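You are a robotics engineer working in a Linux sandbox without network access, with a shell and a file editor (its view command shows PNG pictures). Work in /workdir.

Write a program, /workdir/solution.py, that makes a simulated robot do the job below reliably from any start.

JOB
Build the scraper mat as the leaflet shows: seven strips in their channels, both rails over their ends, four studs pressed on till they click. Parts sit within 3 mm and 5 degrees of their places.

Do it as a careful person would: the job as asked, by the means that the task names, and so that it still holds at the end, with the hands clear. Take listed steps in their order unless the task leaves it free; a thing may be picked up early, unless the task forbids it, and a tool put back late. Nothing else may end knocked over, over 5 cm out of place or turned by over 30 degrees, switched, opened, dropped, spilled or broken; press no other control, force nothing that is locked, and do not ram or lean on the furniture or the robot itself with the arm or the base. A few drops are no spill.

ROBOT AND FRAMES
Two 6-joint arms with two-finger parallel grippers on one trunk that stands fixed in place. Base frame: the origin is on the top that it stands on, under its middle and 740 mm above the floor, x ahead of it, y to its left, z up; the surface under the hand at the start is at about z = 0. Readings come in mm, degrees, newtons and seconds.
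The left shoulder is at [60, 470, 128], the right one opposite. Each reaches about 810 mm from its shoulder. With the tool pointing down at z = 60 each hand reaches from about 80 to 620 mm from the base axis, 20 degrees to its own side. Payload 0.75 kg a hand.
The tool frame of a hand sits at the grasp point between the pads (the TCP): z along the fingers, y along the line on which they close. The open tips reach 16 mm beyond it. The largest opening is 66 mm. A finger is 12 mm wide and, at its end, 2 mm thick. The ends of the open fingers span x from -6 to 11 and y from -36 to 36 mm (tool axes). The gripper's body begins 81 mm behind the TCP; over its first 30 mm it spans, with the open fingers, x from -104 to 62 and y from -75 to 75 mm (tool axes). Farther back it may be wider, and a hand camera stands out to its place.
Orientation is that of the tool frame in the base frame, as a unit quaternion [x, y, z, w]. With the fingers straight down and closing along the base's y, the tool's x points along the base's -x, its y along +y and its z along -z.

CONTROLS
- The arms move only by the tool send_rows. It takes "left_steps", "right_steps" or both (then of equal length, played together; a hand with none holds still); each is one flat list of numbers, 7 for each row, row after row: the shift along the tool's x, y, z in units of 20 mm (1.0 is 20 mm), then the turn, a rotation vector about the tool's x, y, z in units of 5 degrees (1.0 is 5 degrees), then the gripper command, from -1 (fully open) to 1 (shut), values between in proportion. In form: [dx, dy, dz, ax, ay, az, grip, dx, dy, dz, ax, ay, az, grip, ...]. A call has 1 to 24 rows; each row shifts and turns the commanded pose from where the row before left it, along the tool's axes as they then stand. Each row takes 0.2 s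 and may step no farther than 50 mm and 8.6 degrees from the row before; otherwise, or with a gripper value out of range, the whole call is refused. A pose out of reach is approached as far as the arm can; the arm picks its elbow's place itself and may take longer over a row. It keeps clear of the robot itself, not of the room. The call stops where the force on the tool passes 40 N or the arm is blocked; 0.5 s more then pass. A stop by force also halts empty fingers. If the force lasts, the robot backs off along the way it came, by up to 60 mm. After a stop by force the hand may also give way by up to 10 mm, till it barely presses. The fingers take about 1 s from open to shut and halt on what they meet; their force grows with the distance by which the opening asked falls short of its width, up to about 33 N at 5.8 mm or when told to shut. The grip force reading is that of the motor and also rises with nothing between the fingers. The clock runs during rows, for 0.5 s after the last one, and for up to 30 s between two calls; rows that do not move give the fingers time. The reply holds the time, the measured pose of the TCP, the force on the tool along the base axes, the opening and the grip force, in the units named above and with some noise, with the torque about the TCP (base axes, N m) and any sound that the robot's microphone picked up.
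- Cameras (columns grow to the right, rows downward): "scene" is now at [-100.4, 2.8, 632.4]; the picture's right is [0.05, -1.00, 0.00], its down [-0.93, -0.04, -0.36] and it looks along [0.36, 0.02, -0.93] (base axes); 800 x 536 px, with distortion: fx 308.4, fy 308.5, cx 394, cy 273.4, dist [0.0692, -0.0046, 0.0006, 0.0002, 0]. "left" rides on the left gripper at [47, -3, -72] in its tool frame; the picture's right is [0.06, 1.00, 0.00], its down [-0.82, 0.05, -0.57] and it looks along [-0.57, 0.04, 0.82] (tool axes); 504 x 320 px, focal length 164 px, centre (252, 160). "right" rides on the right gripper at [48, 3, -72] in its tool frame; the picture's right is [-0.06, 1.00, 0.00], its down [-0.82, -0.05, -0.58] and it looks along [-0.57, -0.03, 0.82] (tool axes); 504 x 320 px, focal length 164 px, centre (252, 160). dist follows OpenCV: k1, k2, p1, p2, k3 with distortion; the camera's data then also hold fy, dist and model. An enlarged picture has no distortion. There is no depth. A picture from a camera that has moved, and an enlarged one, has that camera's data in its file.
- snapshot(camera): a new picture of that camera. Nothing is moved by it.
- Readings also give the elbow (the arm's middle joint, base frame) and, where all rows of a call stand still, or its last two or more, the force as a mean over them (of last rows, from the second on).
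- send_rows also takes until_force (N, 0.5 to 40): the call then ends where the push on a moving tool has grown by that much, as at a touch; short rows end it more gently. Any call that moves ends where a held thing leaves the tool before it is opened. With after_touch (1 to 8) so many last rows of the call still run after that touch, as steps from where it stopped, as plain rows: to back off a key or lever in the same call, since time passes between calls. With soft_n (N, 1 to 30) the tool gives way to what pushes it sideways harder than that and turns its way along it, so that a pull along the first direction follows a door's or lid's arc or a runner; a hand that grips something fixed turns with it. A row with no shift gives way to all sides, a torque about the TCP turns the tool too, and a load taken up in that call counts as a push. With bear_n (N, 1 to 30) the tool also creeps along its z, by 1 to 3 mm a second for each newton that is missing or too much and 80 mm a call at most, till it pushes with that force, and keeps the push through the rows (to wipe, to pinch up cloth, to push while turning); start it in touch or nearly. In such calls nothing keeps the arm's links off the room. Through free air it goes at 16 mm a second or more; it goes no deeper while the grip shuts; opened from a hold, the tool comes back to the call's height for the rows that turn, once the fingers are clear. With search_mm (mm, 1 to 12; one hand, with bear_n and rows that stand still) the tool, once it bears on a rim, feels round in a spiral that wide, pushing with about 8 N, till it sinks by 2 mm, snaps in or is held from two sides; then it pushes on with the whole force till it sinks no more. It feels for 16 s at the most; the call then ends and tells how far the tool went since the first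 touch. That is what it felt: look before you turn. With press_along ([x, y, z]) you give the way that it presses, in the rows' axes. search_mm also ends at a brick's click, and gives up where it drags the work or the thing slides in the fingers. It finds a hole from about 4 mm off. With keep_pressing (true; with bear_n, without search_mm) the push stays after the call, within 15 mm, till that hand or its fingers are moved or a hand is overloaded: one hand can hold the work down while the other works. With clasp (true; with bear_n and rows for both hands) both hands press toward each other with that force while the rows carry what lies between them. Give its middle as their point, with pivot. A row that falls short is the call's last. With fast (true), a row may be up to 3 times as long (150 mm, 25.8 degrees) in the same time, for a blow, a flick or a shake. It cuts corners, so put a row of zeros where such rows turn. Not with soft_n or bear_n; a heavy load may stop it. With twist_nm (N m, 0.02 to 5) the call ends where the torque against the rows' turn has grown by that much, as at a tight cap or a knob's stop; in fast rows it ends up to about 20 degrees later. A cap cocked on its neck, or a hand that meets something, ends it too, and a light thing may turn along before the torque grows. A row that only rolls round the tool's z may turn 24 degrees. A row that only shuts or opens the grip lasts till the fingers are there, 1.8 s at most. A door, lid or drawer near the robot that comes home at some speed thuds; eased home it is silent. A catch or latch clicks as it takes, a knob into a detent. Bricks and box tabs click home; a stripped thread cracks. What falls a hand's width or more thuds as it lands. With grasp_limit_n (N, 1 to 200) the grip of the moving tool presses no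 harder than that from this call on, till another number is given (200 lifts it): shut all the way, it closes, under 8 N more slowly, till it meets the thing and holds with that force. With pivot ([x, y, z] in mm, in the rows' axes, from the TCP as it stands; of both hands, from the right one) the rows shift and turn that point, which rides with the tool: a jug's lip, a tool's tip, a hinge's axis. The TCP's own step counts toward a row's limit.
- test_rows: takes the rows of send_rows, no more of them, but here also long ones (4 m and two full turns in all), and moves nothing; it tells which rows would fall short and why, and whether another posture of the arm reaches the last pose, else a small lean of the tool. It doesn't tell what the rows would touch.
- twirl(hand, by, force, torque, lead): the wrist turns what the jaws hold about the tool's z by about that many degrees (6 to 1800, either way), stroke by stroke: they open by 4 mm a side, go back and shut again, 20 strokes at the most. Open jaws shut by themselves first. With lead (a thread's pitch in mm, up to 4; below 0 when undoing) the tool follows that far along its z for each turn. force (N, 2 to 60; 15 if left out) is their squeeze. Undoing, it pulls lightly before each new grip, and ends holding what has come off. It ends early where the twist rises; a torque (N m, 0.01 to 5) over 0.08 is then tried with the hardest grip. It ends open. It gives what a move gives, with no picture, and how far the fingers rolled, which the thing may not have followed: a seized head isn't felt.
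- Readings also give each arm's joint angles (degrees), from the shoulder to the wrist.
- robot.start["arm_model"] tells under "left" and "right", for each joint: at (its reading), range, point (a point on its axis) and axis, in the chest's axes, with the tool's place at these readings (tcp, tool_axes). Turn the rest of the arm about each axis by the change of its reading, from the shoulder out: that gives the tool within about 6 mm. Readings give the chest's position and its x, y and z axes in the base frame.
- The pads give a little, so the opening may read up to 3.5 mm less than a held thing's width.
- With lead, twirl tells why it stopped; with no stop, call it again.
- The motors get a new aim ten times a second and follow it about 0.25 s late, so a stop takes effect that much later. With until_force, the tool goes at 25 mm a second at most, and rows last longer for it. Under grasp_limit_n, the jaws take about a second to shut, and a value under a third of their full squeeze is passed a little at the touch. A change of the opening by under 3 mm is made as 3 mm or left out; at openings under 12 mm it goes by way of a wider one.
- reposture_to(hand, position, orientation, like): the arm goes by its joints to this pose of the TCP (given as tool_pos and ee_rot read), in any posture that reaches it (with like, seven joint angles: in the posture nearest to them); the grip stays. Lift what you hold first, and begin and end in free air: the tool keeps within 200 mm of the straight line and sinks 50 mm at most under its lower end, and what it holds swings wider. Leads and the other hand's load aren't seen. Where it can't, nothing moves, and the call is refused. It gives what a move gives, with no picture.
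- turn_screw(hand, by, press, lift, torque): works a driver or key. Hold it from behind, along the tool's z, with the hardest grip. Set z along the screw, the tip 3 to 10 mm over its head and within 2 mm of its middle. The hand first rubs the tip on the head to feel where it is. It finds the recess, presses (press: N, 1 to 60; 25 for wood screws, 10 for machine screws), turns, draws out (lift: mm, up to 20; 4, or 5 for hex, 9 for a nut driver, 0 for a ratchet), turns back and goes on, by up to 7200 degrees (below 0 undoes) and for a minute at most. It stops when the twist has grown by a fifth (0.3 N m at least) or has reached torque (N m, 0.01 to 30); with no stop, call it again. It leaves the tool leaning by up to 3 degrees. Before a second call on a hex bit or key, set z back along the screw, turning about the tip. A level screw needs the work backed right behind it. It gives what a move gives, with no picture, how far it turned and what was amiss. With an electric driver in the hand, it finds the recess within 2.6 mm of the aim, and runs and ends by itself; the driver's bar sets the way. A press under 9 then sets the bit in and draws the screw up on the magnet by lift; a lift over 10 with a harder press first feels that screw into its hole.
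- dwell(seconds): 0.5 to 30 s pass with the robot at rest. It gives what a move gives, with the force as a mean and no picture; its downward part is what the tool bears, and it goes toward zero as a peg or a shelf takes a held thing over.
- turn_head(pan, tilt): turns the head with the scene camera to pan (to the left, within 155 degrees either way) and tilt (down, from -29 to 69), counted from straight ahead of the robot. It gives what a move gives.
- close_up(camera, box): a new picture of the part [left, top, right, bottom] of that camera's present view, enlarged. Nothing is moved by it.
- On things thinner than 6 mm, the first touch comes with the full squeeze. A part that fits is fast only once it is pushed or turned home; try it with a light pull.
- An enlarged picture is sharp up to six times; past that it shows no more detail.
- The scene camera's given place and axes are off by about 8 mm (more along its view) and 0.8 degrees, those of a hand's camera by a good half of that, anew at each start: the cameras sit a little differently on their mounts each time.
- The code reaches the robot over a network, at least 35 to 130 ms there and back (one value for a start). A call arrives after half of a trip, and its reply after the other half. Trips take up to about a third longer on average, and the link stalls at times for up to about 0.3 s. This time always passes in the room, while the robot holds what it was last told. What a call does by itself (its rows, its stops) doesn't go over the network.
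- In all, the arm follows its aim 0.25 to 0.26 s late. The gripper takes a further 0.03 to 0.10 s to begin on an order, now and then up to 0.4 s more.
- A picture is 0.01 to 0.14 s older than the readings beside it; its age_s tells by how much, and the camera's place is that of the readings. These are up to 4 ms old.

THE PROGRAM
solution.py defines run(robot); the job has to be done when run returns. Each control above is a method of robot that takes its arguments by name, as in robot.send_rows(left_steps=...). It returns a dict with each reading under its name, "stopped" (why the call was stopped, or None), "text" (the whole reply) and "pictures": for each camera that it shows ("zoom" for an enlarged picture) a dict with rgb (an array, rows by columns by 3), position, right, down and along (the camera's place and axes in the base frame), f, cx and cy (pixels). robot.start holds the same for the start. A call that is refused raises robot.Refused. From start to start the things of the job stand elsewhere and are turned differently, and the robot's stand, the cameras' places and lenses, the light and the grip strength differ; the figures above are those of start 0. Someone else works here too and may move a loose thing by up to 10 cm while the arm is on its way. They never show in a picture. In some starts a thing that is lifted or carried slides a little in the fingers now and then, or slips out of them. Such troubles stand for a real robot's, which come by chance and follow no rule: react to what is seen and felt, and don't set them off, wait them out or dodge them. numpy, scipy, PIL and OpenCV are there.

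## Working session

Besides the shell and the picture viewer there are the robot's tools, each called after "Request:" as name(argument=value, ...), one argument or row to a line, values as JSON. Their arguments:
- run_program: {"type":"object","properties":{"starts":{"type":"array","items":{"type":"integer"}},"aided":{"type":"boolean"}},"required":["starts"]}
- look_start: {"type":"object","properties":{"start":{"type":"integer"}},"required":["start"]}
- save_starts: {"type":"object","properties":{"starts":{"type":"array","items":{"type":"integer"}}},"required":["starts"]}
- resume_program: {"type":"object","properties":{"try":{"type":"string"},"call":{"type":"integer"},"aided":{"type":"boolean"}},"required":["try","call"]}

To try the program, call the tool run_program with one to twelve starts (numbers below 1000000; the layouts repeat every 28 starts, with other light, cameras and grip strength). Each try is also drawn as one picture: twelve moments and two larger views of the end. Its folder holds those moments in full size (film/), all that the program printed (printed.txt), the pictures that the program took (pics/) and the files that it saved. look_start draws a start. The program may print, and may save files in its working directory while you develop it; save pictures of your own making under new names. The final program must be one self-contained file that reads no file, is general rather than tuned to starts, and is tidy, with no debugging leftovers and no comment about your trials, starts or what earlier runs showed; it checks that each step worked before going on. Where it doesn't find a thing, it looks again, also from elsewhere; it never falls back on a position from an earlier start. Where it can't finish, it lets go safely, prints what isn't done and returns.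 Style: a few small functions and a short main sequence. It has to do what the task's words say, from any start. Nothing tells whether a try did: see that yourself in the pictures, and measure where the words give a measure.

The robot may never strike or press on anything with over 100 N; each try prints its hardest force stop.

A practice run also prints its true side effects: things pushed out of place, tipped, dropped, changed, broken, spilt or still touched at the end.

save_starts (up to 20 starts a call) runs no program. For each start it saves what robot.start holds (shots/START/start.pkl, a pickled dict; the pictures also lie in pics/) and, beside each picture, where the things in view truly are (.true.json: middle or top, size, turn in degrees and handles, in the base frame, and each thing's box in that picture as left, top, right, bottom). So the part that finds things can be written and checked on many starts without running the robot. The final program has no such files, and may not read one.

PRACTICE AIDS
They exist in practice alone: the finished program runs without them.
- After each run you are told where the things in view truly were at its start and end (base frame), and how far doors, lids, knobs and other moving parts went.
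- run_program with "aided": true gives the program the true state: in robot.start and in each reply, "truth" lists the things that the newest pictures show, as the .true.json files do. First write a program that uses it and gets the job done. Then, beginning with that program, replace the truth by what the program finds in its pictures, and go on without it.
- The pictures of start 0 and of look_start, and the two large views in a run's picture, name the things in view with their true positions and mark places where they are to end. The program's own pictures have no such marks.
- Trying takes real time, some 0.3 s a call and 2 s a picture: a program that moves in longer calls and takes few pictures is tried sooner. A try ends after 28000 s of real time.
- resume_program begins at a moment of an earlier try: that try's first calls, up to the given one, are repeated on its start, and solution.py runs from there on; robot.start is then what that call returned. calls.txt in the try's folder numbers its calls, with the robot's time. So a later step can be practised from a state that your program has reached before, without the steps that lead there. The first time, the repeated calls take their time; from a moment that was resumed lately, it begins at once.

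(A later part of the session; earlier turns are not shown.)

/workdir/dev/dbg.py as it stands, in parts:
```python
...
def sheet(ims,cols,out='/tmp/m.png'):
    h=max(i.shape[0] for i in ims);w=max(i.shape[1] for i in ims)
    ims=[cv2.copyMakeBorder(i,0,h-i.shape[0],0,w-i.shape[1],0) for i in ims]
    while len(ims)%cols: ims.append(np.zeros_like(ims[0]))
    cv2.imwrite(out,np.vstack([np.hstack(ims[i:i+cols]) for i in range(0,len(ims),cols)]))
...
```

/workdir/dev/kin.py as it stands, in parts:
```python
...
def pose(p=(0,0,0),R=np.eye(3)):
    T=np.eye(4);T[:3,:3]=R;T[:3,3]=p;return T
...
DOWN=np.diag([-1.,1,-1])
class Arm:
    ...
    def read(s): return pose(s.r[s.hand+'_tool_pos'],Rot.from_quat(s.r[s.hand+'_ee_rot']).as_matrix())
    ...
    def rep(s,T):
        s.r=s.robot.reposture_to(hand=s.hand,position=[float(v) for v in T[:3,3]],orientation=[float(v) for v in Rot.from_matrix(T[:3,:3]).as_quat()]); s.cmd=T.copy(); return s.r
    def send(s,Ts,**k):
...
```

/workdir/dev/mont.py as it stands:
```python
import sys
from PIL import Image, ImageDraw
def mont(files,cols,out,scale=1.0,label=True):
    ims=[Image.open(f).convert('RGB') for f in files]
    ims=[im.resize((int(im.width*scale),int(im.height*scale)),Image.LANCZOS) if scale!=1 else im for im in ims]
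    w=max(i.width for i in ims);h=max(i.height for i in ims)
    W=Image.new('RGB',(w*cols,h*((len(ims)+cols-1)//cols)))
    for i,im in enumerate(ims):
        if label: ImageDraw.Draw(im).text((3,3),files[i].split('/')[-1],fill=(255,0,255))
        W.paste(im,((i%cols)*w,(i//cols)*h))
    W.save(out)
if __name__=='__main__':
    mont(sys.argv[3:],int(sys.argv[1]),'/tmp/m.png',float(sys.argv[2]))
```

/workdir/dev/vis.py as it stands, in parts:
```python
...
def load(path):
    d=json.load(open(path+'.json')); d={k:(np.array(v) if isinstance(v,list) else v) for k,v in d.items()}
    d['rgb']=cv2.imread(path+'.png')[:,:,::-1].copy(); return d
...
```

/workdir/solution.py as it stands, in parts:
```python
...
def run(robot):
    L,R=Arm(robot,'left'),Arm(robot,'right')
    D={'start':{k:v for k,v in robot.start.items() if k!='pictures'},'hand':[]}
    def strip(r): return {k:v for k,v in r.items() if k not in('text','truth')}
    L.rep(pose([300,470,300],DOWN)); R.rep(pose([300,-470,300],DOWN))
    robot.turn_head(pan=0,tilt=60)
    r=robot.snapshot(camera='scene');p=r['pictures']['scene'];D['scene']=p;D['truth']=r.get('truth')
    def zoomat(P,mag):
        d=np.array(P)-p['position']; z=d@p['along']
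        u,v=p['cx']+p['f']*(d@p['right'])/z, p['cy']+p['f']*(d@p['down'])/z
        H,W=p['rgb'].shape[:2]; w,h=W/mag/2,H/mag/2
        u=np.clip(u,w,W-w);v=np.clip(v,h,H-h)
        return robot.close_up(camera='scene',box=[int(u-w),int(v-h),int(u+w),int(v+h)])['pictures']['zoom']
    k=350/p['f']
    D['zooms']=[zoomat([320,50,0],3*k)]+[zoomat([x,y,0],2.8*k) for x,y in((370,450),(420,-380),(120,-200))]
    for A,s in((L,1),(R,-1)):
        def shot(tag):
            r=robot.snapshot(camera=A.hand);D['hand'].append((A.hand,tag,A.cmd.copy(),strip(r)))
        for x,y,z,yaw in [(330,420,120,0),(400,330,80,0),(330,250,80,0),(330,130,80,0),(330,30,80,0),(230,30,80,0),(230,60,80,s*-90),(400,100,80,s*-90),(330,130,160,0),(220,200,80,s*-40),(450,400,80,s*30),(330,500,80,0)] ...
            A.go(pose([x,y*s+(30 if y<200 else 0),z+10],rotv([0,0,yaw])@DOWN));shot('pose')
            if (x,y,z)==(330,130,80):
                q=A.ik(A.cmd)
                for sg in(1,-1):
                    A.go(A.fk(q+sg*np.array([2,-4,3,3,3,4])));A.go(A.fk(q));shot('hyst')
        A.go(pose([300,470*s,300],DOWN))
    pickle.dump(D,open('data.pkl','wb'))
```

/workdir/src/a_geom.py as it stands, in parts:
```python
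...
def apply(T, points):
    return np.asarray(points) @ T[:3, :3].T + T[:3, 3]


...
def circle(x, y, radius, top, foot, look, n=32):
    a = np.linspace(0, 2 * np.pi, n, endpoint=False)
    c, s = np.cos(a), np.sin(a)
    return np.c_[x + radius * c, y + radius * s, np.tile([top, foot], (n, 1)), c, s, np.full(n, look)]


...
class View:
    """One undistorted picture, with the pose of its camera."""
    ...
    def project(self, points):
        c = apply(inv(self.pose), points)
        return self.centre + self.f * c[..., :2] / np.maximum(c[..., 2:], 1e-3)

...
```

View /workdir/start0/pics/000_scene.png

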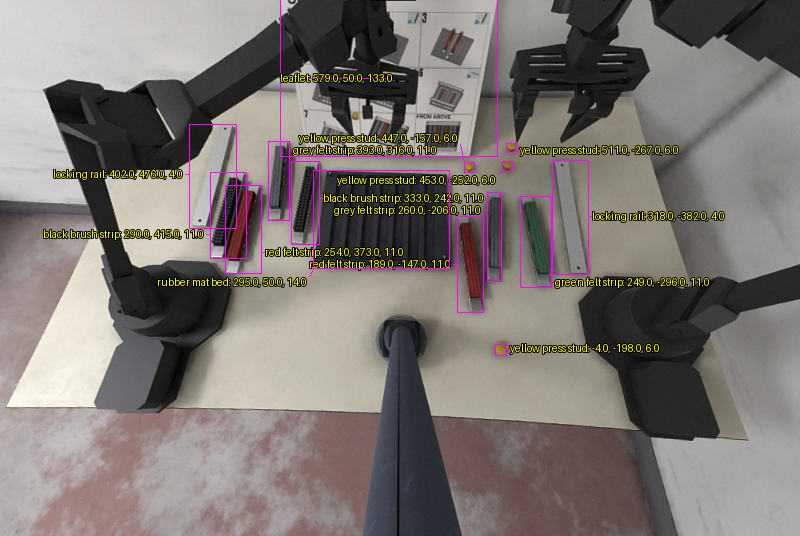

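View /tmp/lay.png

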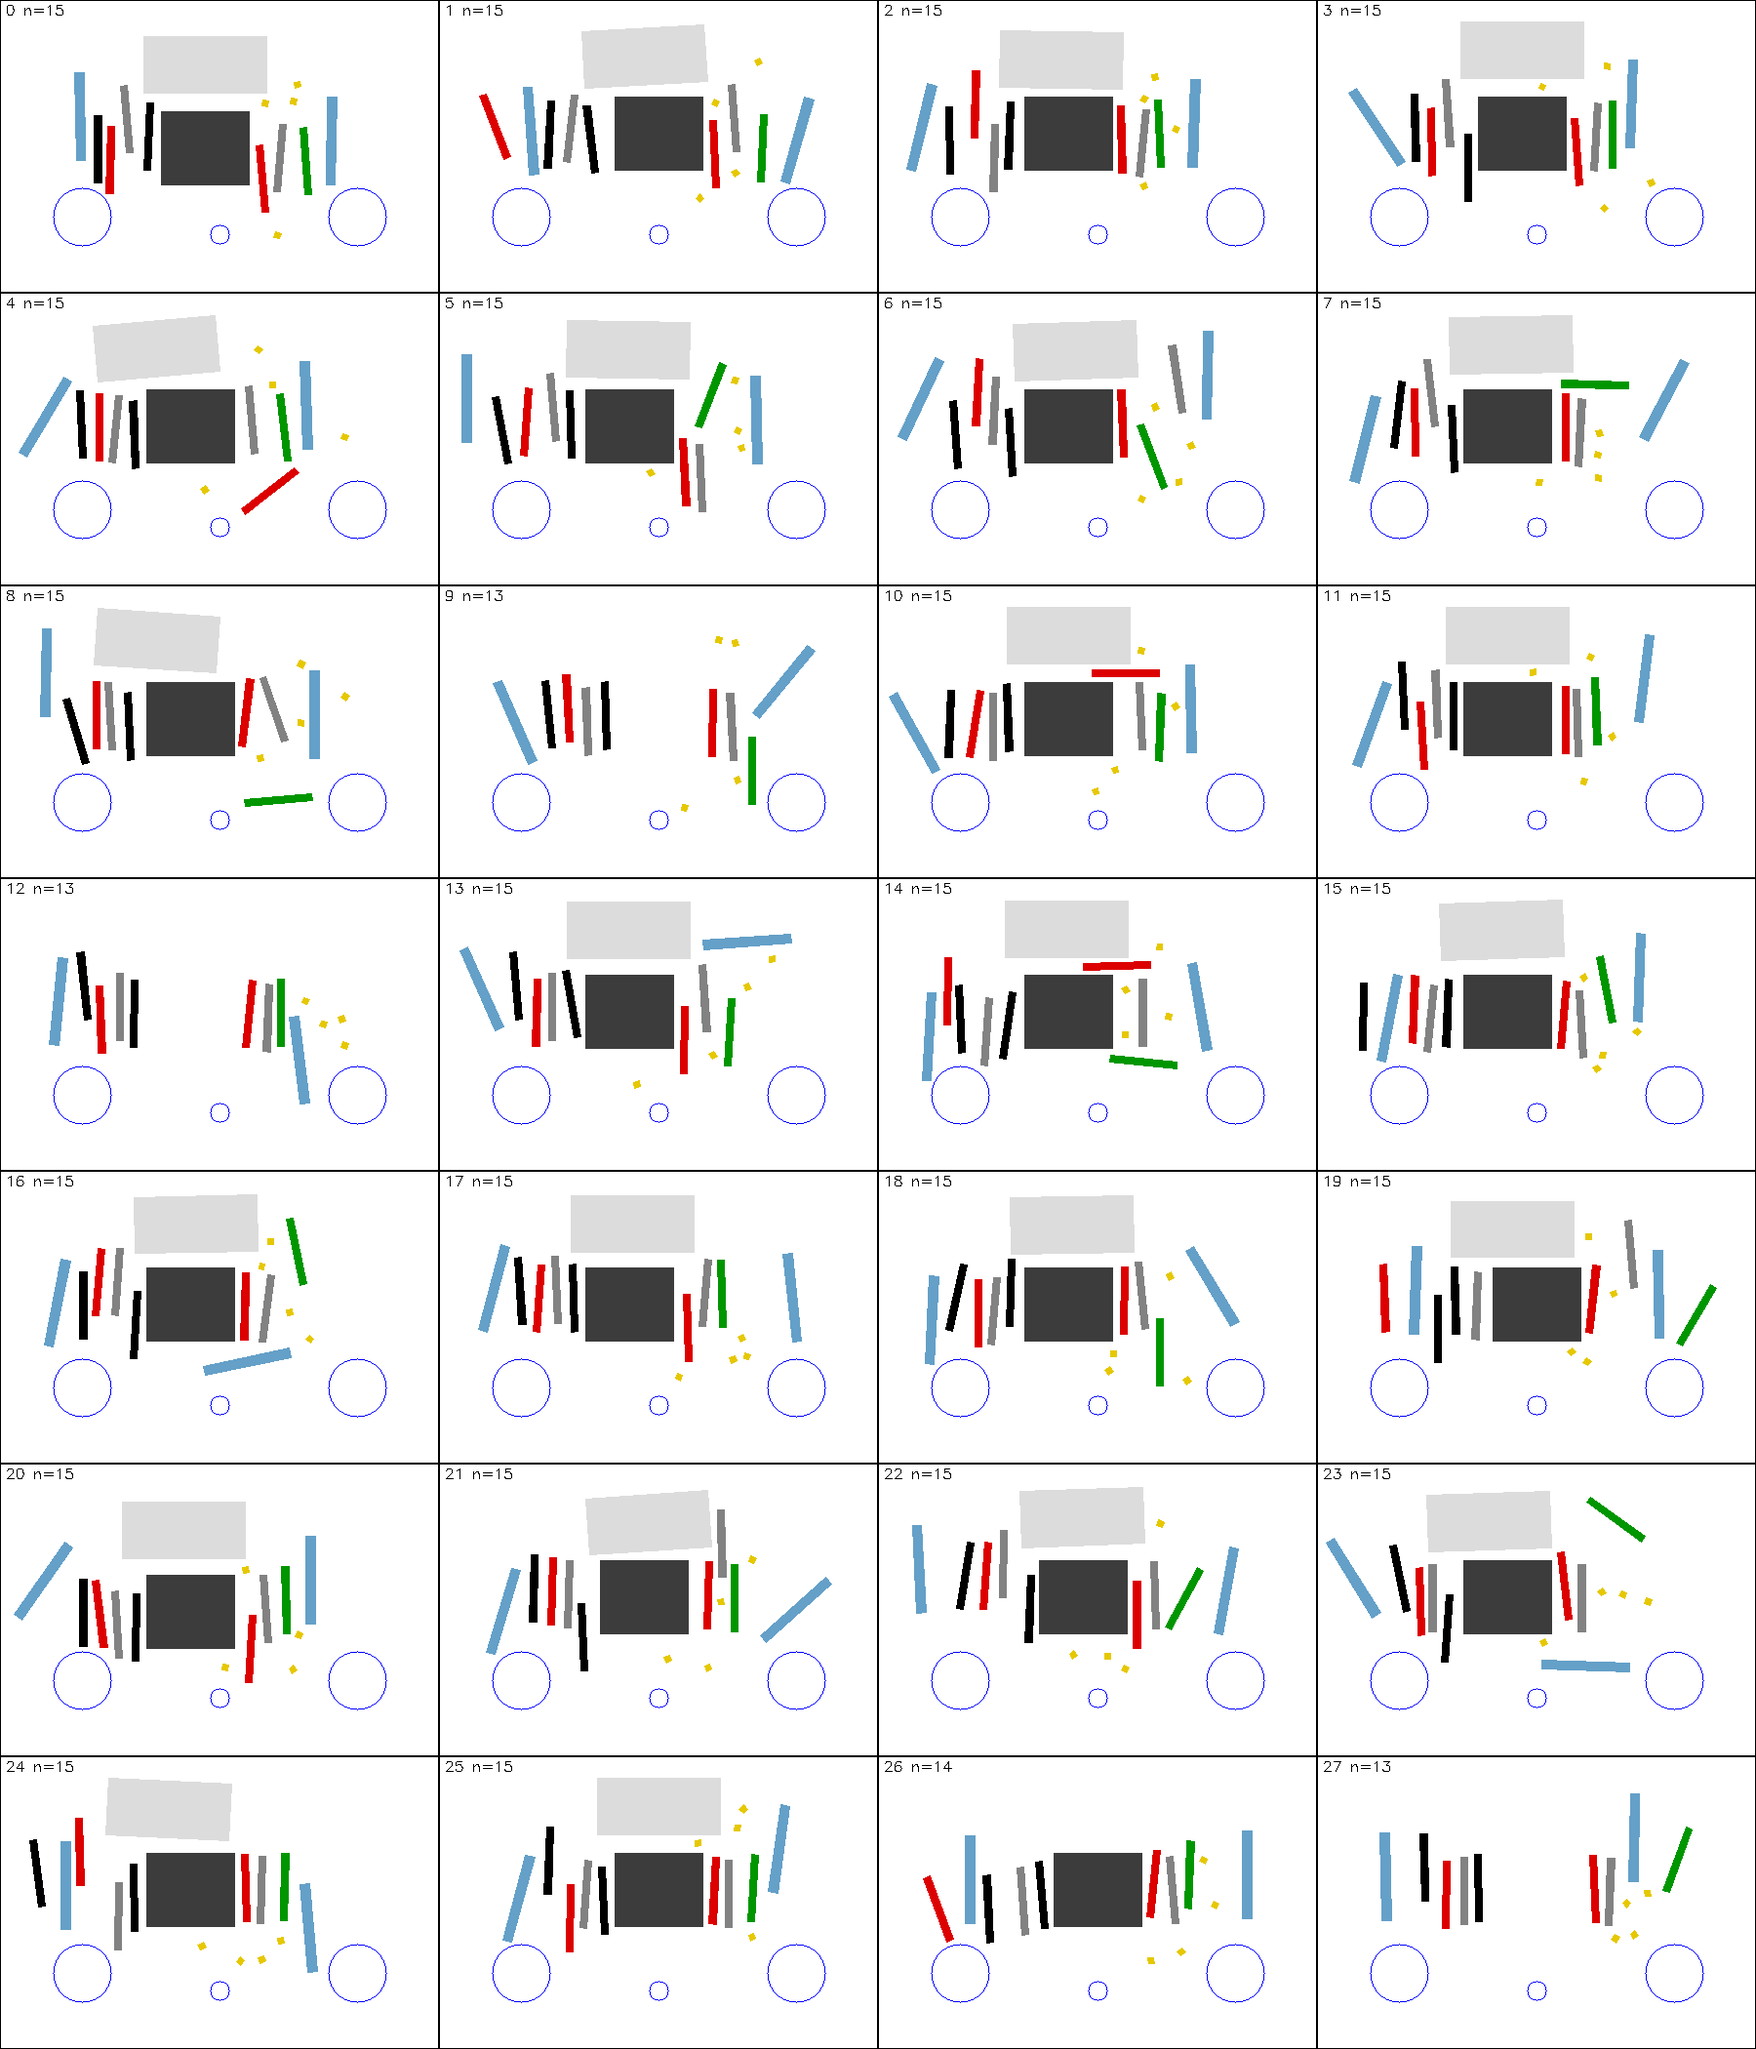

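```bash
cd /workdir && python3 dev/mont.py 2 1 runs/008_start1/pics/004_scene.png runs/008_start14/pics/004_scene.png runs/008_start9/pics/004_scene.png runs/008_start22/pics/005_zoom.png
```

```text
(no output)
```

View /tmp/m.png

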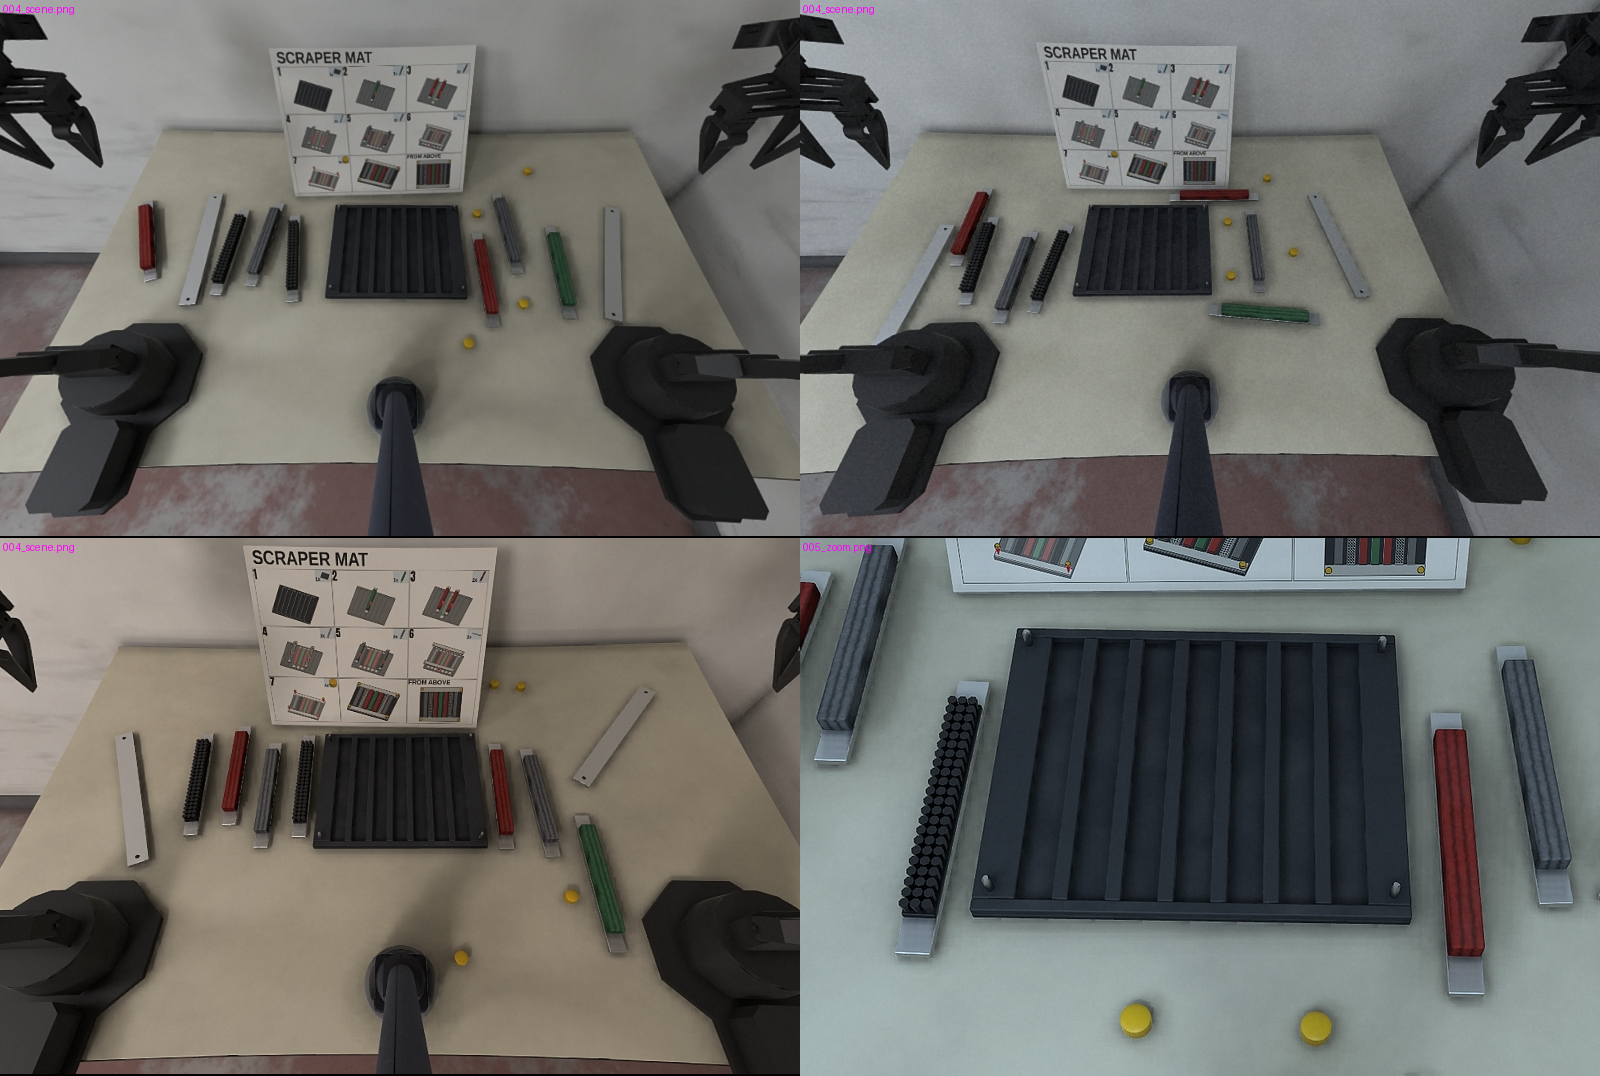

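```bash
cd /workdir && cat > dev/e4.py <<'EOF'
def run(robot):
    L,R=Arm(robot,'left'),Arm(robot,'right')
    D={'start':robot.start,'hand':[]}
    L.rep(pose([300,470,300],DOWN)); R.rep(pose([300,-470,300],DOWN))
    robot.turn_head(pan=0,tilt=60)
    r=robot.close_up(camera='scene',box=[0,0,800,536]);p=r['pictures']['zoom'];D['scene']=p
    r=robot.snapshot(camera='scene');D['raw']=p=r['pictures']['scene']
    def zoomat(P,mag):
        d=np.array(P)-p['position']; z=d@p['along']
        u,v=p['cx']+p['f']*(d@p['right'])/z, p['cy']+p['f']*(d@p['down'])/z
        H,W=p['rgb'].shape[:2]; w,h=W/mag/2,H/mag/2
        u=np.clip(u,w,W-w);v=np.clip(v,h,H-h)
        return robot.close_up(camera='scene',box=[int(u-w),int(v-h),int(u+w),int(v+h)])['pictures']['zoom']
    k=350/p['f']
    D['zooms']=[zoomat([320,50,0],3*k)]+[zoomat([x,y,0],1.75*k) for x,y in((250,330),(250,-330))]
    for A in(L,R):
        D['hand'].append((A.hand,A.r[A.hand+'_finger_gap'],A.read(),robot.close_up(camera=A.hand,box=[0,0,504,320])['pictures']['zoom']))
        D['hand'].append((A.hand,A.r[A.hand+'_finger_gap'],A.read(),robot.close_up(camera=A.hand,box=[126,90,378,250])['pictures']['zoom']))
    pickle.dump(D,open('data.pkl','wb'))
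EOF
cat dev/kin.py dev/e4.py > solution.py
```

```text
(no output)
```

Request:
run_program(
  starts=[0,1,2,3,4,5,6,7,8,9,10,11],
)

```text
start 0: the program ran to its end; ended at 6 s after 12 calls; force stops 0; side effects: none; picture: runs/009_start0/film.png
truly, at the start (base frame, mm): grey felt strip middle [260.0, -206.0, 11.0], turned -95.0 degrees; black brush strip middle [333.0, 242.0, 11.0], turned -92.0 degrees; red felt strip middle [254.0, 373.0, 11.0], turned -91.0 degrees; green felt strip middle [249.0, -296.0, 11.0], turned -86.0 degrees; red felt strip middle [189.0, -147.0, 11.0], turned 95.0 degrees; black brush strip middle [290.0, 415.0, 11.0], turned -90.0 degrees; grey felt strip middle [393.0, 316.0, 11.0], turned 95.0 degrees; locking rail middle [402.0, 476.0, 4.0], turned 1.0 degrees; locking rail middle [318.0, -382.0, 4.0], turned 179.0 degrees; yellow press stud middle [447.0, -157.0, 6.0], turned -105.0 degrees; yellow press stud middle [511.0, -267.0, 6.0], turned -166.0 degrees; yellow press stud middle [-4.0, -198.0, 6.0], turned 75.0 degrees; yellow press stud middle [453.0, -252.0, 6.0], turned -100.0 degrees; rubber mat bed middle [295.0, 50.0, 14.0], turned -90.0 degrees; leaflet middle [579.0, 50.0, 133.0], turned -90.0 degrees
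truly, at the end (base frame, mm): grey felt strip middle [260.0, -206.0, 11.0], turned -95.0 degrees; black brush strip middle [333.0, 242.0, 11.0], turned -92.0 degrees; red felt strip middle [254.0, 373.0, 11.0], turned -91.0 degrees; green felt strip middle [249.0, -296.0, 11.0], turned -86.0 degrees; red felt strip middle [189.0, -147.0, 11.0], turned 95.0 degrees; black brush strip middle [290.0, 415.0, 11.0], turned -90.0 degrees; grey felt strip middle [393.0, 316.0, 11.0], turned 95.0 degrees; locking rail middle [402.0, 476.0, 4.0], turned 1.0 degrees; locking rail middle [318.0, -382.0, 4.0], turned 179.0 degrees; yellow press stud middle [447.0, -157.0, 6.0], turned -105.0 degrees; yellow press stud middle [511.0, -267.0, 6.0], turned -166.0 degrees; yellow press stud middle [-4.0, -198.0, 6.0], turned 75.0 degrees; yellow press stud middle [453.0, -252.0, 6.0], turned -100.0 degrees

start 1: the program ran to its end; ended at 6 s after 12 calls; force stops 0; side effects: none; picture: runs/009_start1/film.png
truly, at the start (base frame, mm): grey felt strip middle [396.0, -258.0, 11.0], turned -86.0 degrees; black brush strip middle [324.0, 231.0, 11.0], turned -83.0 degrees; red felt strip middle [368.0, 558.0, 11.0], turned 111.0 degrees; green felt strip middle [293.0, -355.0, 11.0], turned -92.0 degrees; red felt strip middle [273.0, -192.0, 11.0], turned -88.0 degrees; black brush strip middle [340.0, 372.0, 11.0], turned -93.0 degrees; grey felt strip middle [361.0, 300.0, 11.0], turned -96.0 degrees; locking rail middle [352.0, 436.0, 4.0], turned -176.0 degrees; locking rail middle [320.0, -474.0, 4.0], turned -16.0 degrees; yellow press stud middle [123.0, -142.0, 6.0], turned -44.0 degrees; yellow press stud middle [588.0, -341.0, 6.0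], turned 33.0 degrees; yellow press stud middle [448.0, -195.0, 6.0], turned 63.0 degrees; yellow press stud middle [209.0, -264.0, 6.0], turned 37.0 degrees; rubber mat bed middle [345.0, 0.0, 14.0], turned -90.0 degrees; leaflet middle [606.0, 48.0, 133.0], turned -87.0 degrees
truly, at the end (base frame, mm): grey felt strip middle [396.0, -258.0, 11.0], turned -86.0 degrees; black brush strip middle [324.0, 231.0, 11.0], turned -83.0 degrees; red felt strip middle [368.0, 558.0, 11.0], turned 111.0 degrees; green felt strip middle [293.0, -355.0, 11.0], turned -92.0 degrees; red felt strip middle [273.0, -192.0, 11.0], turned -88.0 degrees; black brush strip middle [340.0, 372.0, 11.0], turned -93.0 degrees; grey felt strip middle [361.0, 300.0, 11.0], turned -96.0 degrees; locking rail middle [352.0, 436.0, 4.0], turned -176.0 degrees; locking rail middle [320.0, -474.0, 4.0], turned -16.0 degrees; yellow press stud middle [123.0, -142.0, 6.0], turned -44.0 degrees; yellow press stud middle [588.0, -341.0, 6.0], turned 33.0 degrees; yellow press stud middle [448.0, -195.0, 6.0], turned 63.0 degrees; yellow press stud middle [209.0, -264.0, 6.0], turned 37.0 degrees

start 2: the program ran to its end; ended at 6 s after 12 calls; force stops 0; side effects: none; picture: runs/009_start2/film.png
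truly, at the start (base frame, mm): grey felt strip middle [311.0, -154.0, 11.0], turned -96.0 degrees; black brush strip middle [337.0, 301.0, 11.0], turned -92.0 degrees; red felt strip middle [443.0, 417.0, 11.0], turned -91.0 degrees; green felt strip middle [343.0, -212.0, 11.0], turned -88.0 degrees; red felt strip middle [323.0, -83.0, 11.0], turned -89.0 degrees; black brush strip middle [320.0, 505.0, 11.0], turned -89.0 degrees; grey felt strip middle [259.0, 353.0, 11.0], turned -91.0 degrees; locking rail middle [364.0, 601.0, 4.0], turned -14.0 degrees; locking rail middle [379.0, -330.0, 4.0], turned 178.0 degrees; yellow press stud middle [358.0, -269.0, 6.0], turned -121.0 degrees; yellow press stud middle [537.0, -198.0, 6.0], turned 10.0 degrees; yellow press stud middle [461.0, -160.0, 6.0], turned 55.0 degrees; yellow press stud middle [164.0, -159.0, 6.0], turned 114.0 degrees; rubber mat bed middle [345.0, 100.0, 14.0], turned -90.0 degrees; leaflet middle [595.0, 123.0, 133.0], turned -91.0 degrees
truly, at the end (base frame, mm): grey felt strip middle [311.0, -154.0, 11.0], turned -96.0 degrees; black brush strip middle [337.0, 301.0, 11.0], turned -92.0 degrees; red felt strip middle [443.0, 417.0, 11.0], turned -91.0 degrees; green felt strip middle [343.0, -212.0, 11.0], turned -88.0 degrees; red felt strip middle [323.0, -83.0, 11.0], turned -89.0 degrees; black brush strip middle [320.0, 505.0, 11.0], turned -89.0 degrees; grey felt strip middle [259.0, 353.0, 11.0], turned -91.0 degrees; locking rail middle [364.0, 601.0, 4.0], turned -14.0 degrees; locking rail middle [379.0, -330.0, 4.0], turned 178.0 degrees; yellow press stud middle [358.0, -269.0, 6.0], turned -121.0 degrees; yellow press stud middle [537.0, -198.0, 6.0], turned 10.0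 degrees; yellow press stud middle [461.0, -160.0, 6.0], turned 55.0 degrees; yellow press stud middle [164.0, -159.0, 6.0], turned 114.0 degrees

start 3: the program ran to its end; ended at 6 s after 12 calls; force stops 0; side effects: none; picture: runs/009_start3/film.png
truly, at the start (base frame, mm): grey felt strip middle [332.0, -203.0, 11.0], turned -93.0 degrees; black brush strip middle [228.0, 233.0, 11.0], turned -90.0 degrees; red felt strip middle [315.0, 358.0, 11.0], turned -89.0 degrees; green felt strip middle [340.0, -260.0, 11.0], turned -90.0 degrees; red felt strip middle [281.0, -138.0, 11.0], turned -86.0 degrees; black brush strip middle [362.0, 414.0, 11.0], turned -89.0 degrees; grey felt strip middle [413.0, 303.0, 11.0], turned -86.0 degrees; locking rail middle [365.0, 544.0, 4.0], turned -146.0 degrees; locking rail middle [445.0, -325.0, 4.0], turned -2.0 degrees; yellow press stud middle [573.0, -241.0, 6.0], turned -2.0 degrees; yellow press stud middle [88.0, -231.0, 6.0], turned -138.0 degrees; yellow press stud middle [176.0, -392.0, 6.0], turned -156.0 degrees; yellow press stud middle [503.0, -20.0, 6.0], turned 161.0 degrees; rubber mat bed middle [345.0, 50.0, 14.0], turned -90.0 degrees; leaflet middle [629.0, 50.0, 133.0], turned -90.0 degrees
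truly, at the end (base frame, mm): grey felt strip middle [332.0, -203.0, 11.0], turned -93.0 degrees; black brush strip middle [228.0, 233.0, 11.0], turned -90.0 degrees; red felt strip middle [315.0, 358.0, 11.0], turned -89.0 degrees; green felt strip middle [340.0, -260.0, 11.0], turned -90.0 degrees; red felt strip middle [281.0, -138.0, 11.0], turned -86.0 degrees; black brush strip middle [362.0, 414.0, 11.0], turned -89.0 degrees; grey felt strip middle [413.0, 303.0, 11.0], turned -86.0 degrees; locking rail middle [365.0, 544.0, 4.0], turned -146.0 degrees; locking rail middle [445.0, -325.0, 4.0], turned -2.0 degrees; yellow press stud middle [573.0, -241.0, 6.0], turned -2.0 degrees; yellow press stud middle [88.0, -231.0, 6.0], turned -138.0 degrees; yellow press stud middle [176.0, -392.0, 6.0], turned -156.0 degrees; yellow press stud middle [503.0, -20.0, 6.0], turned 161.0 degrees

start 4: the program ran to its end; ended at 6 s after 12 calls; force stops 0; side effects: none; picture: runs/009_start4/film.png
truly, at the start (base frame, mm): grey felt strip middle [365.0, -111.0, 11.0], turned -85.0 degrees; black brush strip middle [315.0, 291.0, 11.0], turned -88.0 degrees; red felt strip middle [340.0, 410.0, 11.0], turned -90.0 degrees; green felt strip middle [339.0, -220.0, 11.0], turned -84.0 degrees; red felt strip middle [122.0, -172.0, 11.0], turned 38.0 degrees; black brush strip middle [349.0, 472.0, 11.0], turned -88.0 degrees; grey felt strip middle [334.0, 355.0, 11.0], turned -96.0 degrees; locking rail middle [374.0, 595.0, 4.0], turned -31.0 degrees; locking rail middle [416.0, -297.0, 4.0], turned 2.0 degrees; yellow press stud middle [127.0, 50.0, 6.0], turned -147.0 degrees; yellow press stud middle [605.0, -134.0, 6.0], turned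 -41.0 degrees; yellow press stud middle [485.0, -181.0, 6.0], turned -4.0 degrees; yellow press stud middle [307.0, -428.0, 6.0], turned 159.0 degrees; rubber mat bed middle [345.0, 100.0, 14.0], turned -90.0 degrees; leaflet middle [608.0, 215.0, 133.0], turned -85.0 degrees
truly, at the end (base frame, mm): grey felt strip middle [365.0, -111.0, 11.0], turned -85.0 degrees; black brush strip middle [315.0, 291.0, 11.0], turned -88.0 degrees; red felt strip middle [340.0, 410.0, 11.0], turned -90.0 degrees; green felt strip middle [339.0, -220.0, 11.0], turned -84.0 degrees; red felt strip middle [122.0, -172.0, 11.0], turned 38.0 degrees; black brush strip middle [349.0, 472.0, 11.0], turned -88.0 degrees; grey felt strip middle [334.0, 355.0, 11.0], turned -96.0 degrees; locking rail middle [374.0, 595.0, 4.0], turned -31.0 degrees; locking rail middle [416.0, -297.0, 4.0], turned 2.0 degrees; yellow press stud middle [127.0, 50.0, 6.0], turned -147.0 degrees; yellow press stud middle [605.0, -134.0, 6.0], turned -41.0 degrees; yellow press stud middle [485.0, -181.0, 6.0], turned -4.0 degrees; yellow press stud middle [307.0, -428.0, 6.0], turned 159.0 degrees; leaflet middle [608.0, 215.0, 133.0], turned -85.0 degrees

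start 5: the program ran to its end; ended at 6 s after 12 calls; force stops 0; side effects: none; picture: runs/009_start5/film.png
truly, at the start (base frame, mm): grey felt strip middle [167.0, -145.0, 11.0], turned 92.0 degrees; black brush strip middle [349.0, 300.0, 11.0], turned -89.0 degrees; red felt strip middle [358.0, 452.0, 11.0], turned -94.0 degrees; green felt strip middle [449.0, -178.0, 11.0], turned -111.0 degrees; red felt strip middle [186.0, -89.0, 11.0], turned 93.0 degrees; black brush strip middle [330.0, 534.0, 11.0], turned -79.0 degrees; grey felt strip middle [408.0, 359.0, 11.0], turned -85.0 degrees; locking rail middle [437.0, 655.0, 4.0], turned 0.0 degrees; locking rail middle [364.0, -335.0, 4.0], turned 1.0 degrees; yellow press stud middle [329.0, -271.0, 6.0], turned -33.0 degrees; yellow press stud middle [184.0, 27.0, 6.0], turned -146.0 degrees; yellow press stud middle [269.0, -284.0, 6.0], turned 15.0 degrees; yellow press stud middle [500.0, -262.0, 6.0], turned -105.0 degrees; rubber mat bed middle [345.0, 100.0, 14.0], turned -90.0 degrees; leaflet middle [605.0, 103.0, 133.0], turned -91.0 degrees
truly, at the end (base frame, mm): grey felt strip middle [167.0, -145.0, 11.0], turned 92.0 degrees; black brush strip middle [349.0, 300.0, 11.0], turned -89.0 degrees; red felt strip middle [358.0, 452.0, 11.0], turned -94.0 degrees; green felt strip middle [449.0, -178.0, 11.0], turned -111.0 degrees; red felt strip middle [186.0, -89.0, 11.0], turned 93.0 degrees; black brush strip middle [330.0, 534.0, 11.0], turned -79.0 degrees; grey felt strip middle [408.0, 359.0, 11.0], turned -85.0 degrees; locking rail middle [437.0, 655.0, 4.0], turned 0.0 degrees; locking rail middle [364.0, -335.0, 4.0], turned 1.0 degrees;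 yellow press stud middle [329.0, -271.0, 6.0], turned -33.0 degrees; yellow press stud middle [184.0, 27.0, 6.0], turned -146.0 degrees; yellow press stud middle [269.0, -284.0, 6.0], turned 15.0 degrees; yellow press stud middle [500.0, -262.0, 6.0], turned -105.0 degrees

start 6: the program ran to its end; ended at 6 s after 12 calls; force stops 0; side effects: none; picture: runs/009_start6/film.png
truly, at the start (base frame, mm): grey felt strip middle [505.0, -273.0, 11.0], turned -81.0 degrees; black brush strip middle [288.0, 296.0, 11.0], turned -87.0 degrees; red felt strip middle [459.0, 409.0, 11.0], turned -93.0 degrees; green felt strip middle [241.0, -187.0, 11.0], turned -69.0 degrees; red felt strip middle [354.0, -86.0, 11.0], turned -88.0 degrees; black brush strip middle [315.0, 485.0, 11.0], turned -86.0 degrees; grey felt strip middle [397.0, 352.0, 11.0], turned -93.0 degrees; locking rail middle [437.0, 604.0, 4.0], turned -25.0 degrees; locking rail middle [518.0, -376.0, 4.0], turned 179.0 degrees; yellow press stud middle [277.0, -320.0, 6.0], turned -61.0 degrees; yellow press stud middle [96.0, -151.0, 6.0], turned 59.0 degrees; yellow press stud middle [410.0, -197.0, 6.0], turned 26.0 degrees; yellow press stud middle [154.0, -279.0, 6.0], turned 95.0 degrees; rubber mat bed middle [345.0, 100.0, 14.0], turned -90.0 degrees; leaflet middle [602.0, 74.0, 133.0], turned -88.0 degrees
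truly, at the end (base frame, mm): grey felt strip middle [505.0, -273.0, 11.0], turned -81.0 degrees; black brush strip middle [288.0, 296.0, 11.0], turned -87.0 degrees; red felt strip middle [459.0, 409.0, 11.0], turned -93.0 degrees; green felt strip middle [241.0, -187.0, 11.0], turned -69.0 degrees; red felt strip middle [354.0, -86.0, 11.0], turned -88.0 degrees; black brush strip middle [315.0, 485.0, 11.0], turned -86.0 degrees; grey felt strip middle [397.0, 352.0, 11.0], turned -93.0 degrees; locking rail middle [437.0, 604.0, 4.0], turned -25.0 degrees; locking rail middle [518.0, -376.0, 4.0], turned 179.0 degrees; yellow press stud middle [277.0, -320.0, 6.0], turned -61.0 degrees; yellow press stud middle [96.0, -151.0, 6.0], turned 59.0 degrees; yellow press stud middle [410.0, -197.0, 6.0], turned 26.0 degrees; yellow press stud middle [154.0, -279.0, 6.0], turned 95.0 degrees

start 7: the program ran to its end; ended at 5 s after 12 calls; force stops 0; side effects: none; picture: runs/009_start7/film.png
truly, at the start (base frame, mm): grey felt strip middle [322.0, -149.0, 11.0], turned -93.0 degrees; black brush strip middle [301.0, 285.0, 11.0], turned -87.0 degrees; red felt strip middle [357.0, 415.0, 11.0], turned -89.0 degrees; green felt strip middle [486.0, -200.0, 11.0], turned 179.0 degrees; red felt strip middle [340.0, -100.0, 11.0], turned -90.0 degrees; black brush strip middle [383.0, 474.0, 11.0], turned -97.0 degrees; grey felt strip middle [457.0, 360.0, 11.0], turned -84.0 degrees; locking rail middle [299.0, 585.0, 4.0], turned -14.0 degrees; locking rail middle [432.0, -437.0, 4.0], turned -28.0 degrees; yellow press stud middle [246.0, -210.0, 6.0], turned -14.0 degrees; yellow press stud middle [152.0, -11.0, 6.0], turned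 83.0 degrees; yellow press stud middle [166.0, -212.0, 6.0], turned -6.0 degrees; yellow press stud middle [320.0, -215.0, 6.0], turned 13.0 degrees; rubber mat bed middle [345.0, 100.0, 14.0], turned -90.0 degrees; leaflet middle [622.0, 87.0, 133.0], turned -89.0 degrees
truly, at the end (base frame, mm): grey felt strip middle [322.0, -149.0, 11.0], turned -93.0 degrees; black brush strip middle [301.0, 285.0, 11.0], turned -87.0 degrees; red felt strip middle [357.0, 415.0, 11.0], turned -89.0 degrees; green felt strip middle [486.0, -200.0, 11.0], turned 179.0 degrees; red felt strip middle [340.0, -100.0, 11.0], turned -90.0 degrees; black brush strip middle [383.0, 474.0, 11.0], turned -97.0 degrees; grey felt strip middle [457.0, 360.0, 11.0], turned -84.0 degrees; locking rail middle [299.0, 585.0, 4.0], turned -14.0 degrees; locking rail middle [432.0, -437.0, 4.0], turned -28.0 degrees; yellow press stud middle [246.0, -210.0, 6.0], turned -14.0 degrees; yellow press stud middle [152.0, -11.0, 6.0], turned 83.0 degrees; yellow press stud middle [166.0, -212.0, 6.0], turned -6.0 degrees; yellow press stud middle [320.0, -215.0, 6.0], turned 13.0 degrees

start 8: the program ran to its end; ended at 6 s after 12 calls; force stops 0; side effects: none; picture: runs/009_start8/film.png
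truly, at the start (base frame, mm): grey felt strip middle [377.0, -186.0, 11.0], turned -71.0 degrees; black brush strip middle [318.0, 308.0, 11.0], turned -88.0 degrees; red felt strip middle [358.0, 419.0, 11.0], turned -90.0 degrees; green felt strip middle [68.0, -202.0, 11.0], turned -175.0 degrees; red felt strip middle [365.0, -91.0, 11.0], turned -97.0 degrees; black brush strip middle [303.0, 491.0, 11.0], turned -73.0 degrees; grey felt strip middle [353.0, 374.0, 11.0], turned -87.0 degrees; locking rail middle [501.0, 592.0, 4.0], turned -1.0 degrees; locking rail middle [360.0, -325.0, 4.0], turned 0.0 degrees; yellow press stud middle [211.0, -140.0, 6.0], turned -79.0 degrees; yellow press stud middle [330.0, -278.0, 6.0], turned -3.0 degrees; yellow press stud middle [530.0, -280.0, 6.0], turned -117.0 degrees; yellow press stud middle [420.0, -430.0, 6.0], turned 50.0 degrees; rubber mat bed middle [345.0, 100.0, 14.0], turned -90.0 degrees; leaflet middle [611.0, 213.0, 133.0], turned -94.0 degrees
truly, at the end (base frame, mm): grey felt strip middle [377.0, -186.0, 11.0], turned -71.0 degrees; black brush strip middle [318.0, 308.0, 11.0], turned -88.0 degrees; red felt strip middle [358.0, 419.0, 11.0], turned -90.0 degrees; green felt strip middle [68.0, -202.0, 11.0], turned -175.0 degrees; red felt strip middle [365.0, -91.0, 11.0], turned -97.0 degrees; black brush strip middle [303.0, 491.0, 11.0], turned -73.0 degrees; grey felt strip middle [353.0, 374.0, 11.0], turned -87.0 degrees; locking rail middle [501.0, 592.0, 4.0], turned -1.0 degrees; locking rail middle [360.0, -325.0, 4.0], turned 0.0 degrees; yellow press stud middle [211.0, -140.0, 6.0], turned -79.0 degrees; yellow press stud middle [330.0, -278.0, 6.0], turned -3.0 degrees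; yellow press stud middle [530.0, -280.0, 6.0], turned -117.0 degrees; yellow press stud middle [420.0, -430.0, 6.0], turned 50.0 degrees; leaflet middle [611.0, 213.0, 133.0], turned -94.0 degrees

start 9: the program ran to its end; ended at 4 s after 12 calls; force stops 0; side effects: none; picture: runs/009_start9/film.png
truly, at the start (base frame, mm): grey felt strip middle [317.0, -251.0, 11.0], turned -87.0 degrees; black brush strip middle [355.0, 180.0, 11.0], turned -88.0 degrees; red felt strip middle [380.0, 309.0, 11.0], turned -87.0 degrees; green felt strip middle [167.0, -319.0, 11.0], turned -90.0 degrees; red felt strip middle [331.0, -185.0, 11.0], turned -91.0 degrees; black brush strip middle [359.0, 375.0, 11.0], turned -84.0 degrees; grey felt strip middle [335.0, 244.0, 11.0], turned -88.0 degrees; locking rail middle [332.0, 490.0, 4.0], turned 23.0 degrees; locking rail middle [470.0, -427.0, 4.0], turned -39.0 degrees; yellow press stud middle [40.0, -89.0, 6.0], turned -104.0 degrees; yellow press stud middle [613.0, -207.0, 6.0], turned 170.0 degrees; yellow press stud middle [604.0, -262.0, 6.0], turned 102.0 degrees; yellow press stud middle [135.0, -270.0, 6.0], turned -160.0 degrees
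truly, at the end (base frame, mm): grey felt strip middle [317.0, -251.0, 11.0], turned -87.0 degrees; black brush strip middle [355.0, 180.0, 11.0], turned -88.0 degrees; red felt strip middle [380.0, 309.0, 11.0], turned -87.0 degrees; green felt strip middle [167.0, -319.0, 11.0], turned -90.0 degrees; red felt strip middle [331.0, -185.0, 11.0], turned -91.0 degrees; black brush strip middle [359.0, 375.0, 11.0], turned -84.0 degrees; grey felt strip middle [335.0, 244.0, 11.0], turned -88.0 degrees; locking rail middle [332.0, 490.0, 4.0], turned 23.0 degrees; locking rail middle [470.0, -427.0, 4.0], turned -39.0 degrees; yellow press stud middle [40.0, -89.0, 6.0], turned -104.0 degrees; yellow press stud middle [613.0, -207.0, 6.0], turned 170.0 degrees; yellow press stud middle [604.0, -262.0, 6.0], turned 102.0 degrees; yellow press stud middle [135.0, -270.0, 6.0], turned -160.0 degrees

start 10: the program ran to its end; ended at 5 s after 12 calls; force stops 0; side effects: none; picture: runs/009_start10/film.png
truly, at the start (base frame, mm): grey felt strip middle [354.0, -148.0, 11.0], turned -88.0 degrees; black brush strip middle [348.0, 306.0, 11.0], turned -88.0 degrees; red felt strip middle [327.0, 418.0, 11.0], turned -99.0 degrees; green felt strip middle [315.0, -214.0, 11.0], turned -92.0 degrees; red felt strip middle [501.0, -95.0, 11.0], turned 0.0 degrees; black brush strip middle [326.0, 504.0, 11.0], turned 88.0 degrees; grey felt strip middle [317.0, 358.0, 11.0], turned -90.0 degrees; locking rail middle [296.0, 625.0, 4.0], turned -151.0 degrees; locking rail middle [379.0, -319.0, 4.0], turned 1.0 degrees; yellow press stud middle [577.0, -149.0, 6.0], turned 173.0 degrees; yellow press stud middle [96.0, 6.0, 6.0], turned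 15.0 degrees; yellow press stud middle [169.0, -61.0, 6.0], turned -76.0 degrees; yellow press stud middle [386.0, -266.0, 6.0], turned -140.0 degrees; rubber mat bed middle [345.0, 100.0, 14.0], turned -90.0 degrees; leaflet middle [629.0, 100.0, 133.0], turned -90.0 degrees
truly, at the end (base frame, mm): grey felt strip middle [354.0, -148.0, 11.0], turned -88.0 degrees; black brush strip middle [348.0, 306.0, 11.0], turned -88.0 degrees; red felt strip middle [327.0, 418.0, 11.0], turned -99.0 degrees; green felt strip middle [315.0, -214.0, 11.0], turned -92.0 degrees; red felt strip middle [501.0, -95.0, 11.0], turned 0.0 degrees; black brush strip middle [326.0, 504.0, 11.0], turned 88.0 degrees; grey felt strip middle [317.0, 358.0, 11.0], turned -90.0 degrees; locking rail middle [296.0, 625.0, 4.0], turned -151.0 degrees; locking rail middle [379.0, -319.0, 4.0], turned 1.0 degrees; yellow press stud middle [577.0, -149.0, 6.0], turned 173.0 degrees; yellow press stud middle [96.0, 6.0, 6.0], turned 15.0 degrees; yellow press stud middle [169.0, -61.0, 6.0], turned -76.0 degrees; yellow press stud middle [386.0, -266.0, 6.0], turned -140.0 degrees

start 11: the program ran to its end; ended at 5 s after 12 calls; force stops 0; side effects: none; picture: runs/009_start11/film.png
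truly, at the start (base frame, mm): grey felt strip middle [329.0, -140.0, 11.0], turned -89.0 degrees; black brush strip middle [354.0, 284.0, 11.0], turned -90.0 degrees; red felt strip middle [286.0, 390.0, 11.0], turned -87.0 degrees; green felt strip middle [370.0, -204.0, 11.0], turned -88.0 degrees; red felt strip middle [340.0, -100.0, 11.0], turned -90.0 degrees; black brush strip middle [424.0, 455.0, 11.0], turned -88.0 degrees; grey felt strip middle [395.0, 341.0, 11.0], turned 92.0 degrees; locking rail middle [325.0, 562.0, 4.0], turned 160.0 degrees; locking rail middle [481.0, -368.0, 4.0], turned 173.0 degrees; yellow press stud middle [284.0, -259.0, 6.0], turned -142.0 degrees; yellow press stud middle [131.0, -162.0, 6.0], turned -101.0 degrees; yellow press stud middle [556.0, -185.0, 6.0], turned 148.0 degrees; yellow press stud middle [504.0, 12.0, 6.0], turned -173.0 degrees; rubber mat bed middle [345.0, 100.0, 14.0], turned -90.0 degrees; leaflet middle [629.0, 100.0, 133.0], turned -90.0 degrees
truly, at the end (base frame, mm): grey felt strip middle [329.0, -140.0, 11.0], turned -89.0 degrees; black brush strip middle [354.0, 284.0, 11.0], turned -90.0 degrees; red felt strip middle [286.0, 390.0, 11.0], turned -87.0 degrees; green felt strip middle [370.0, -204.0, 11.0], turned -88.0 degrees; red felt strip middle [340.0, -100.0, 11.0], turned -90.0 degrees; black brush strip middle [424.0, 455.0, 11.0], turned -88.0 degrees; grey felt strip middle [395.0, 341.0, 11.0], turned 92.0 degrees; locking rail middle [325.0, 562.0, 4.0], turned 160.0 degrees; locking rail middle [481.0, -368.0, 4.0], turned 173.0 degrees; yellow press stud middle [284.0, -259.0, 6.0], turned -142.0 degrees; yellow press stud middle [131.0, -162.0, 6.0], turned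 -101.0 degrees; yellow press stud middle [556.0, -185.0, 6.0], turned 148.0 degrees; yellow press stud middle [504.0, 12.0, 6.0], turned -173.0 degrees
```

```bash
cd /workdir && cat > /tmp/v.py <<'EOF'
import sys;sys.path[:0]=['/workdir/dev','/workdir/src']
from dbg import *; from a_geom import *
ims=[]
for s in (0,1,2):
    D=pickle.load(open(f'runs/009_start{s}/data.pkl','rb'))
    for h,g,T,p in D['hand'][(s%2)*2:(s%2)*2+2]:
        v=View(p);print(h,g,p['f'],six(inv(T)@v.given))
        im=cv2.resize((255*(v.rgb[:,:,::-1]/255.)**.6).astype(np.uint8),None,fx=1.7,fy=1.7,interpolation=cv2.INTER_CUBIC)
        for P in [(x,y,16) for x in(-6,6) for y in (-33,33)]:
            u,w=v.project(apply(T,P));cv2.circle(im,(int((u+.5)*1.7),int((w+.5)*1.7)),2,(0,0,255),-1)
        ims.append(im)
sheet(ims,2)
EOF
python3 /tmp/v.py
```

```text
left 66.0 163.5 [ 48.93  -2.9  -70.94 -28.09 -26.36  83.54]
left 66.0 327.1 [ 48.93  -2.9  -70.84 -28.09 -26.36  83.54]
right 65.9 163.5 [ 47.57   2.72 -71.16 -26.83 -28.66  90.29]
right 65.9 327.1 [ 47.57   2.72 -71.16 -26.83 -28.66  90.29]
left 66.0 163.5 [ 47.43  -2.86 -71.27 -27.88 -26.25  83.51]
left 66.0 327.1 [ 47.43  -2.86 -71.27 -27.88 -26.25  83.51]
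```

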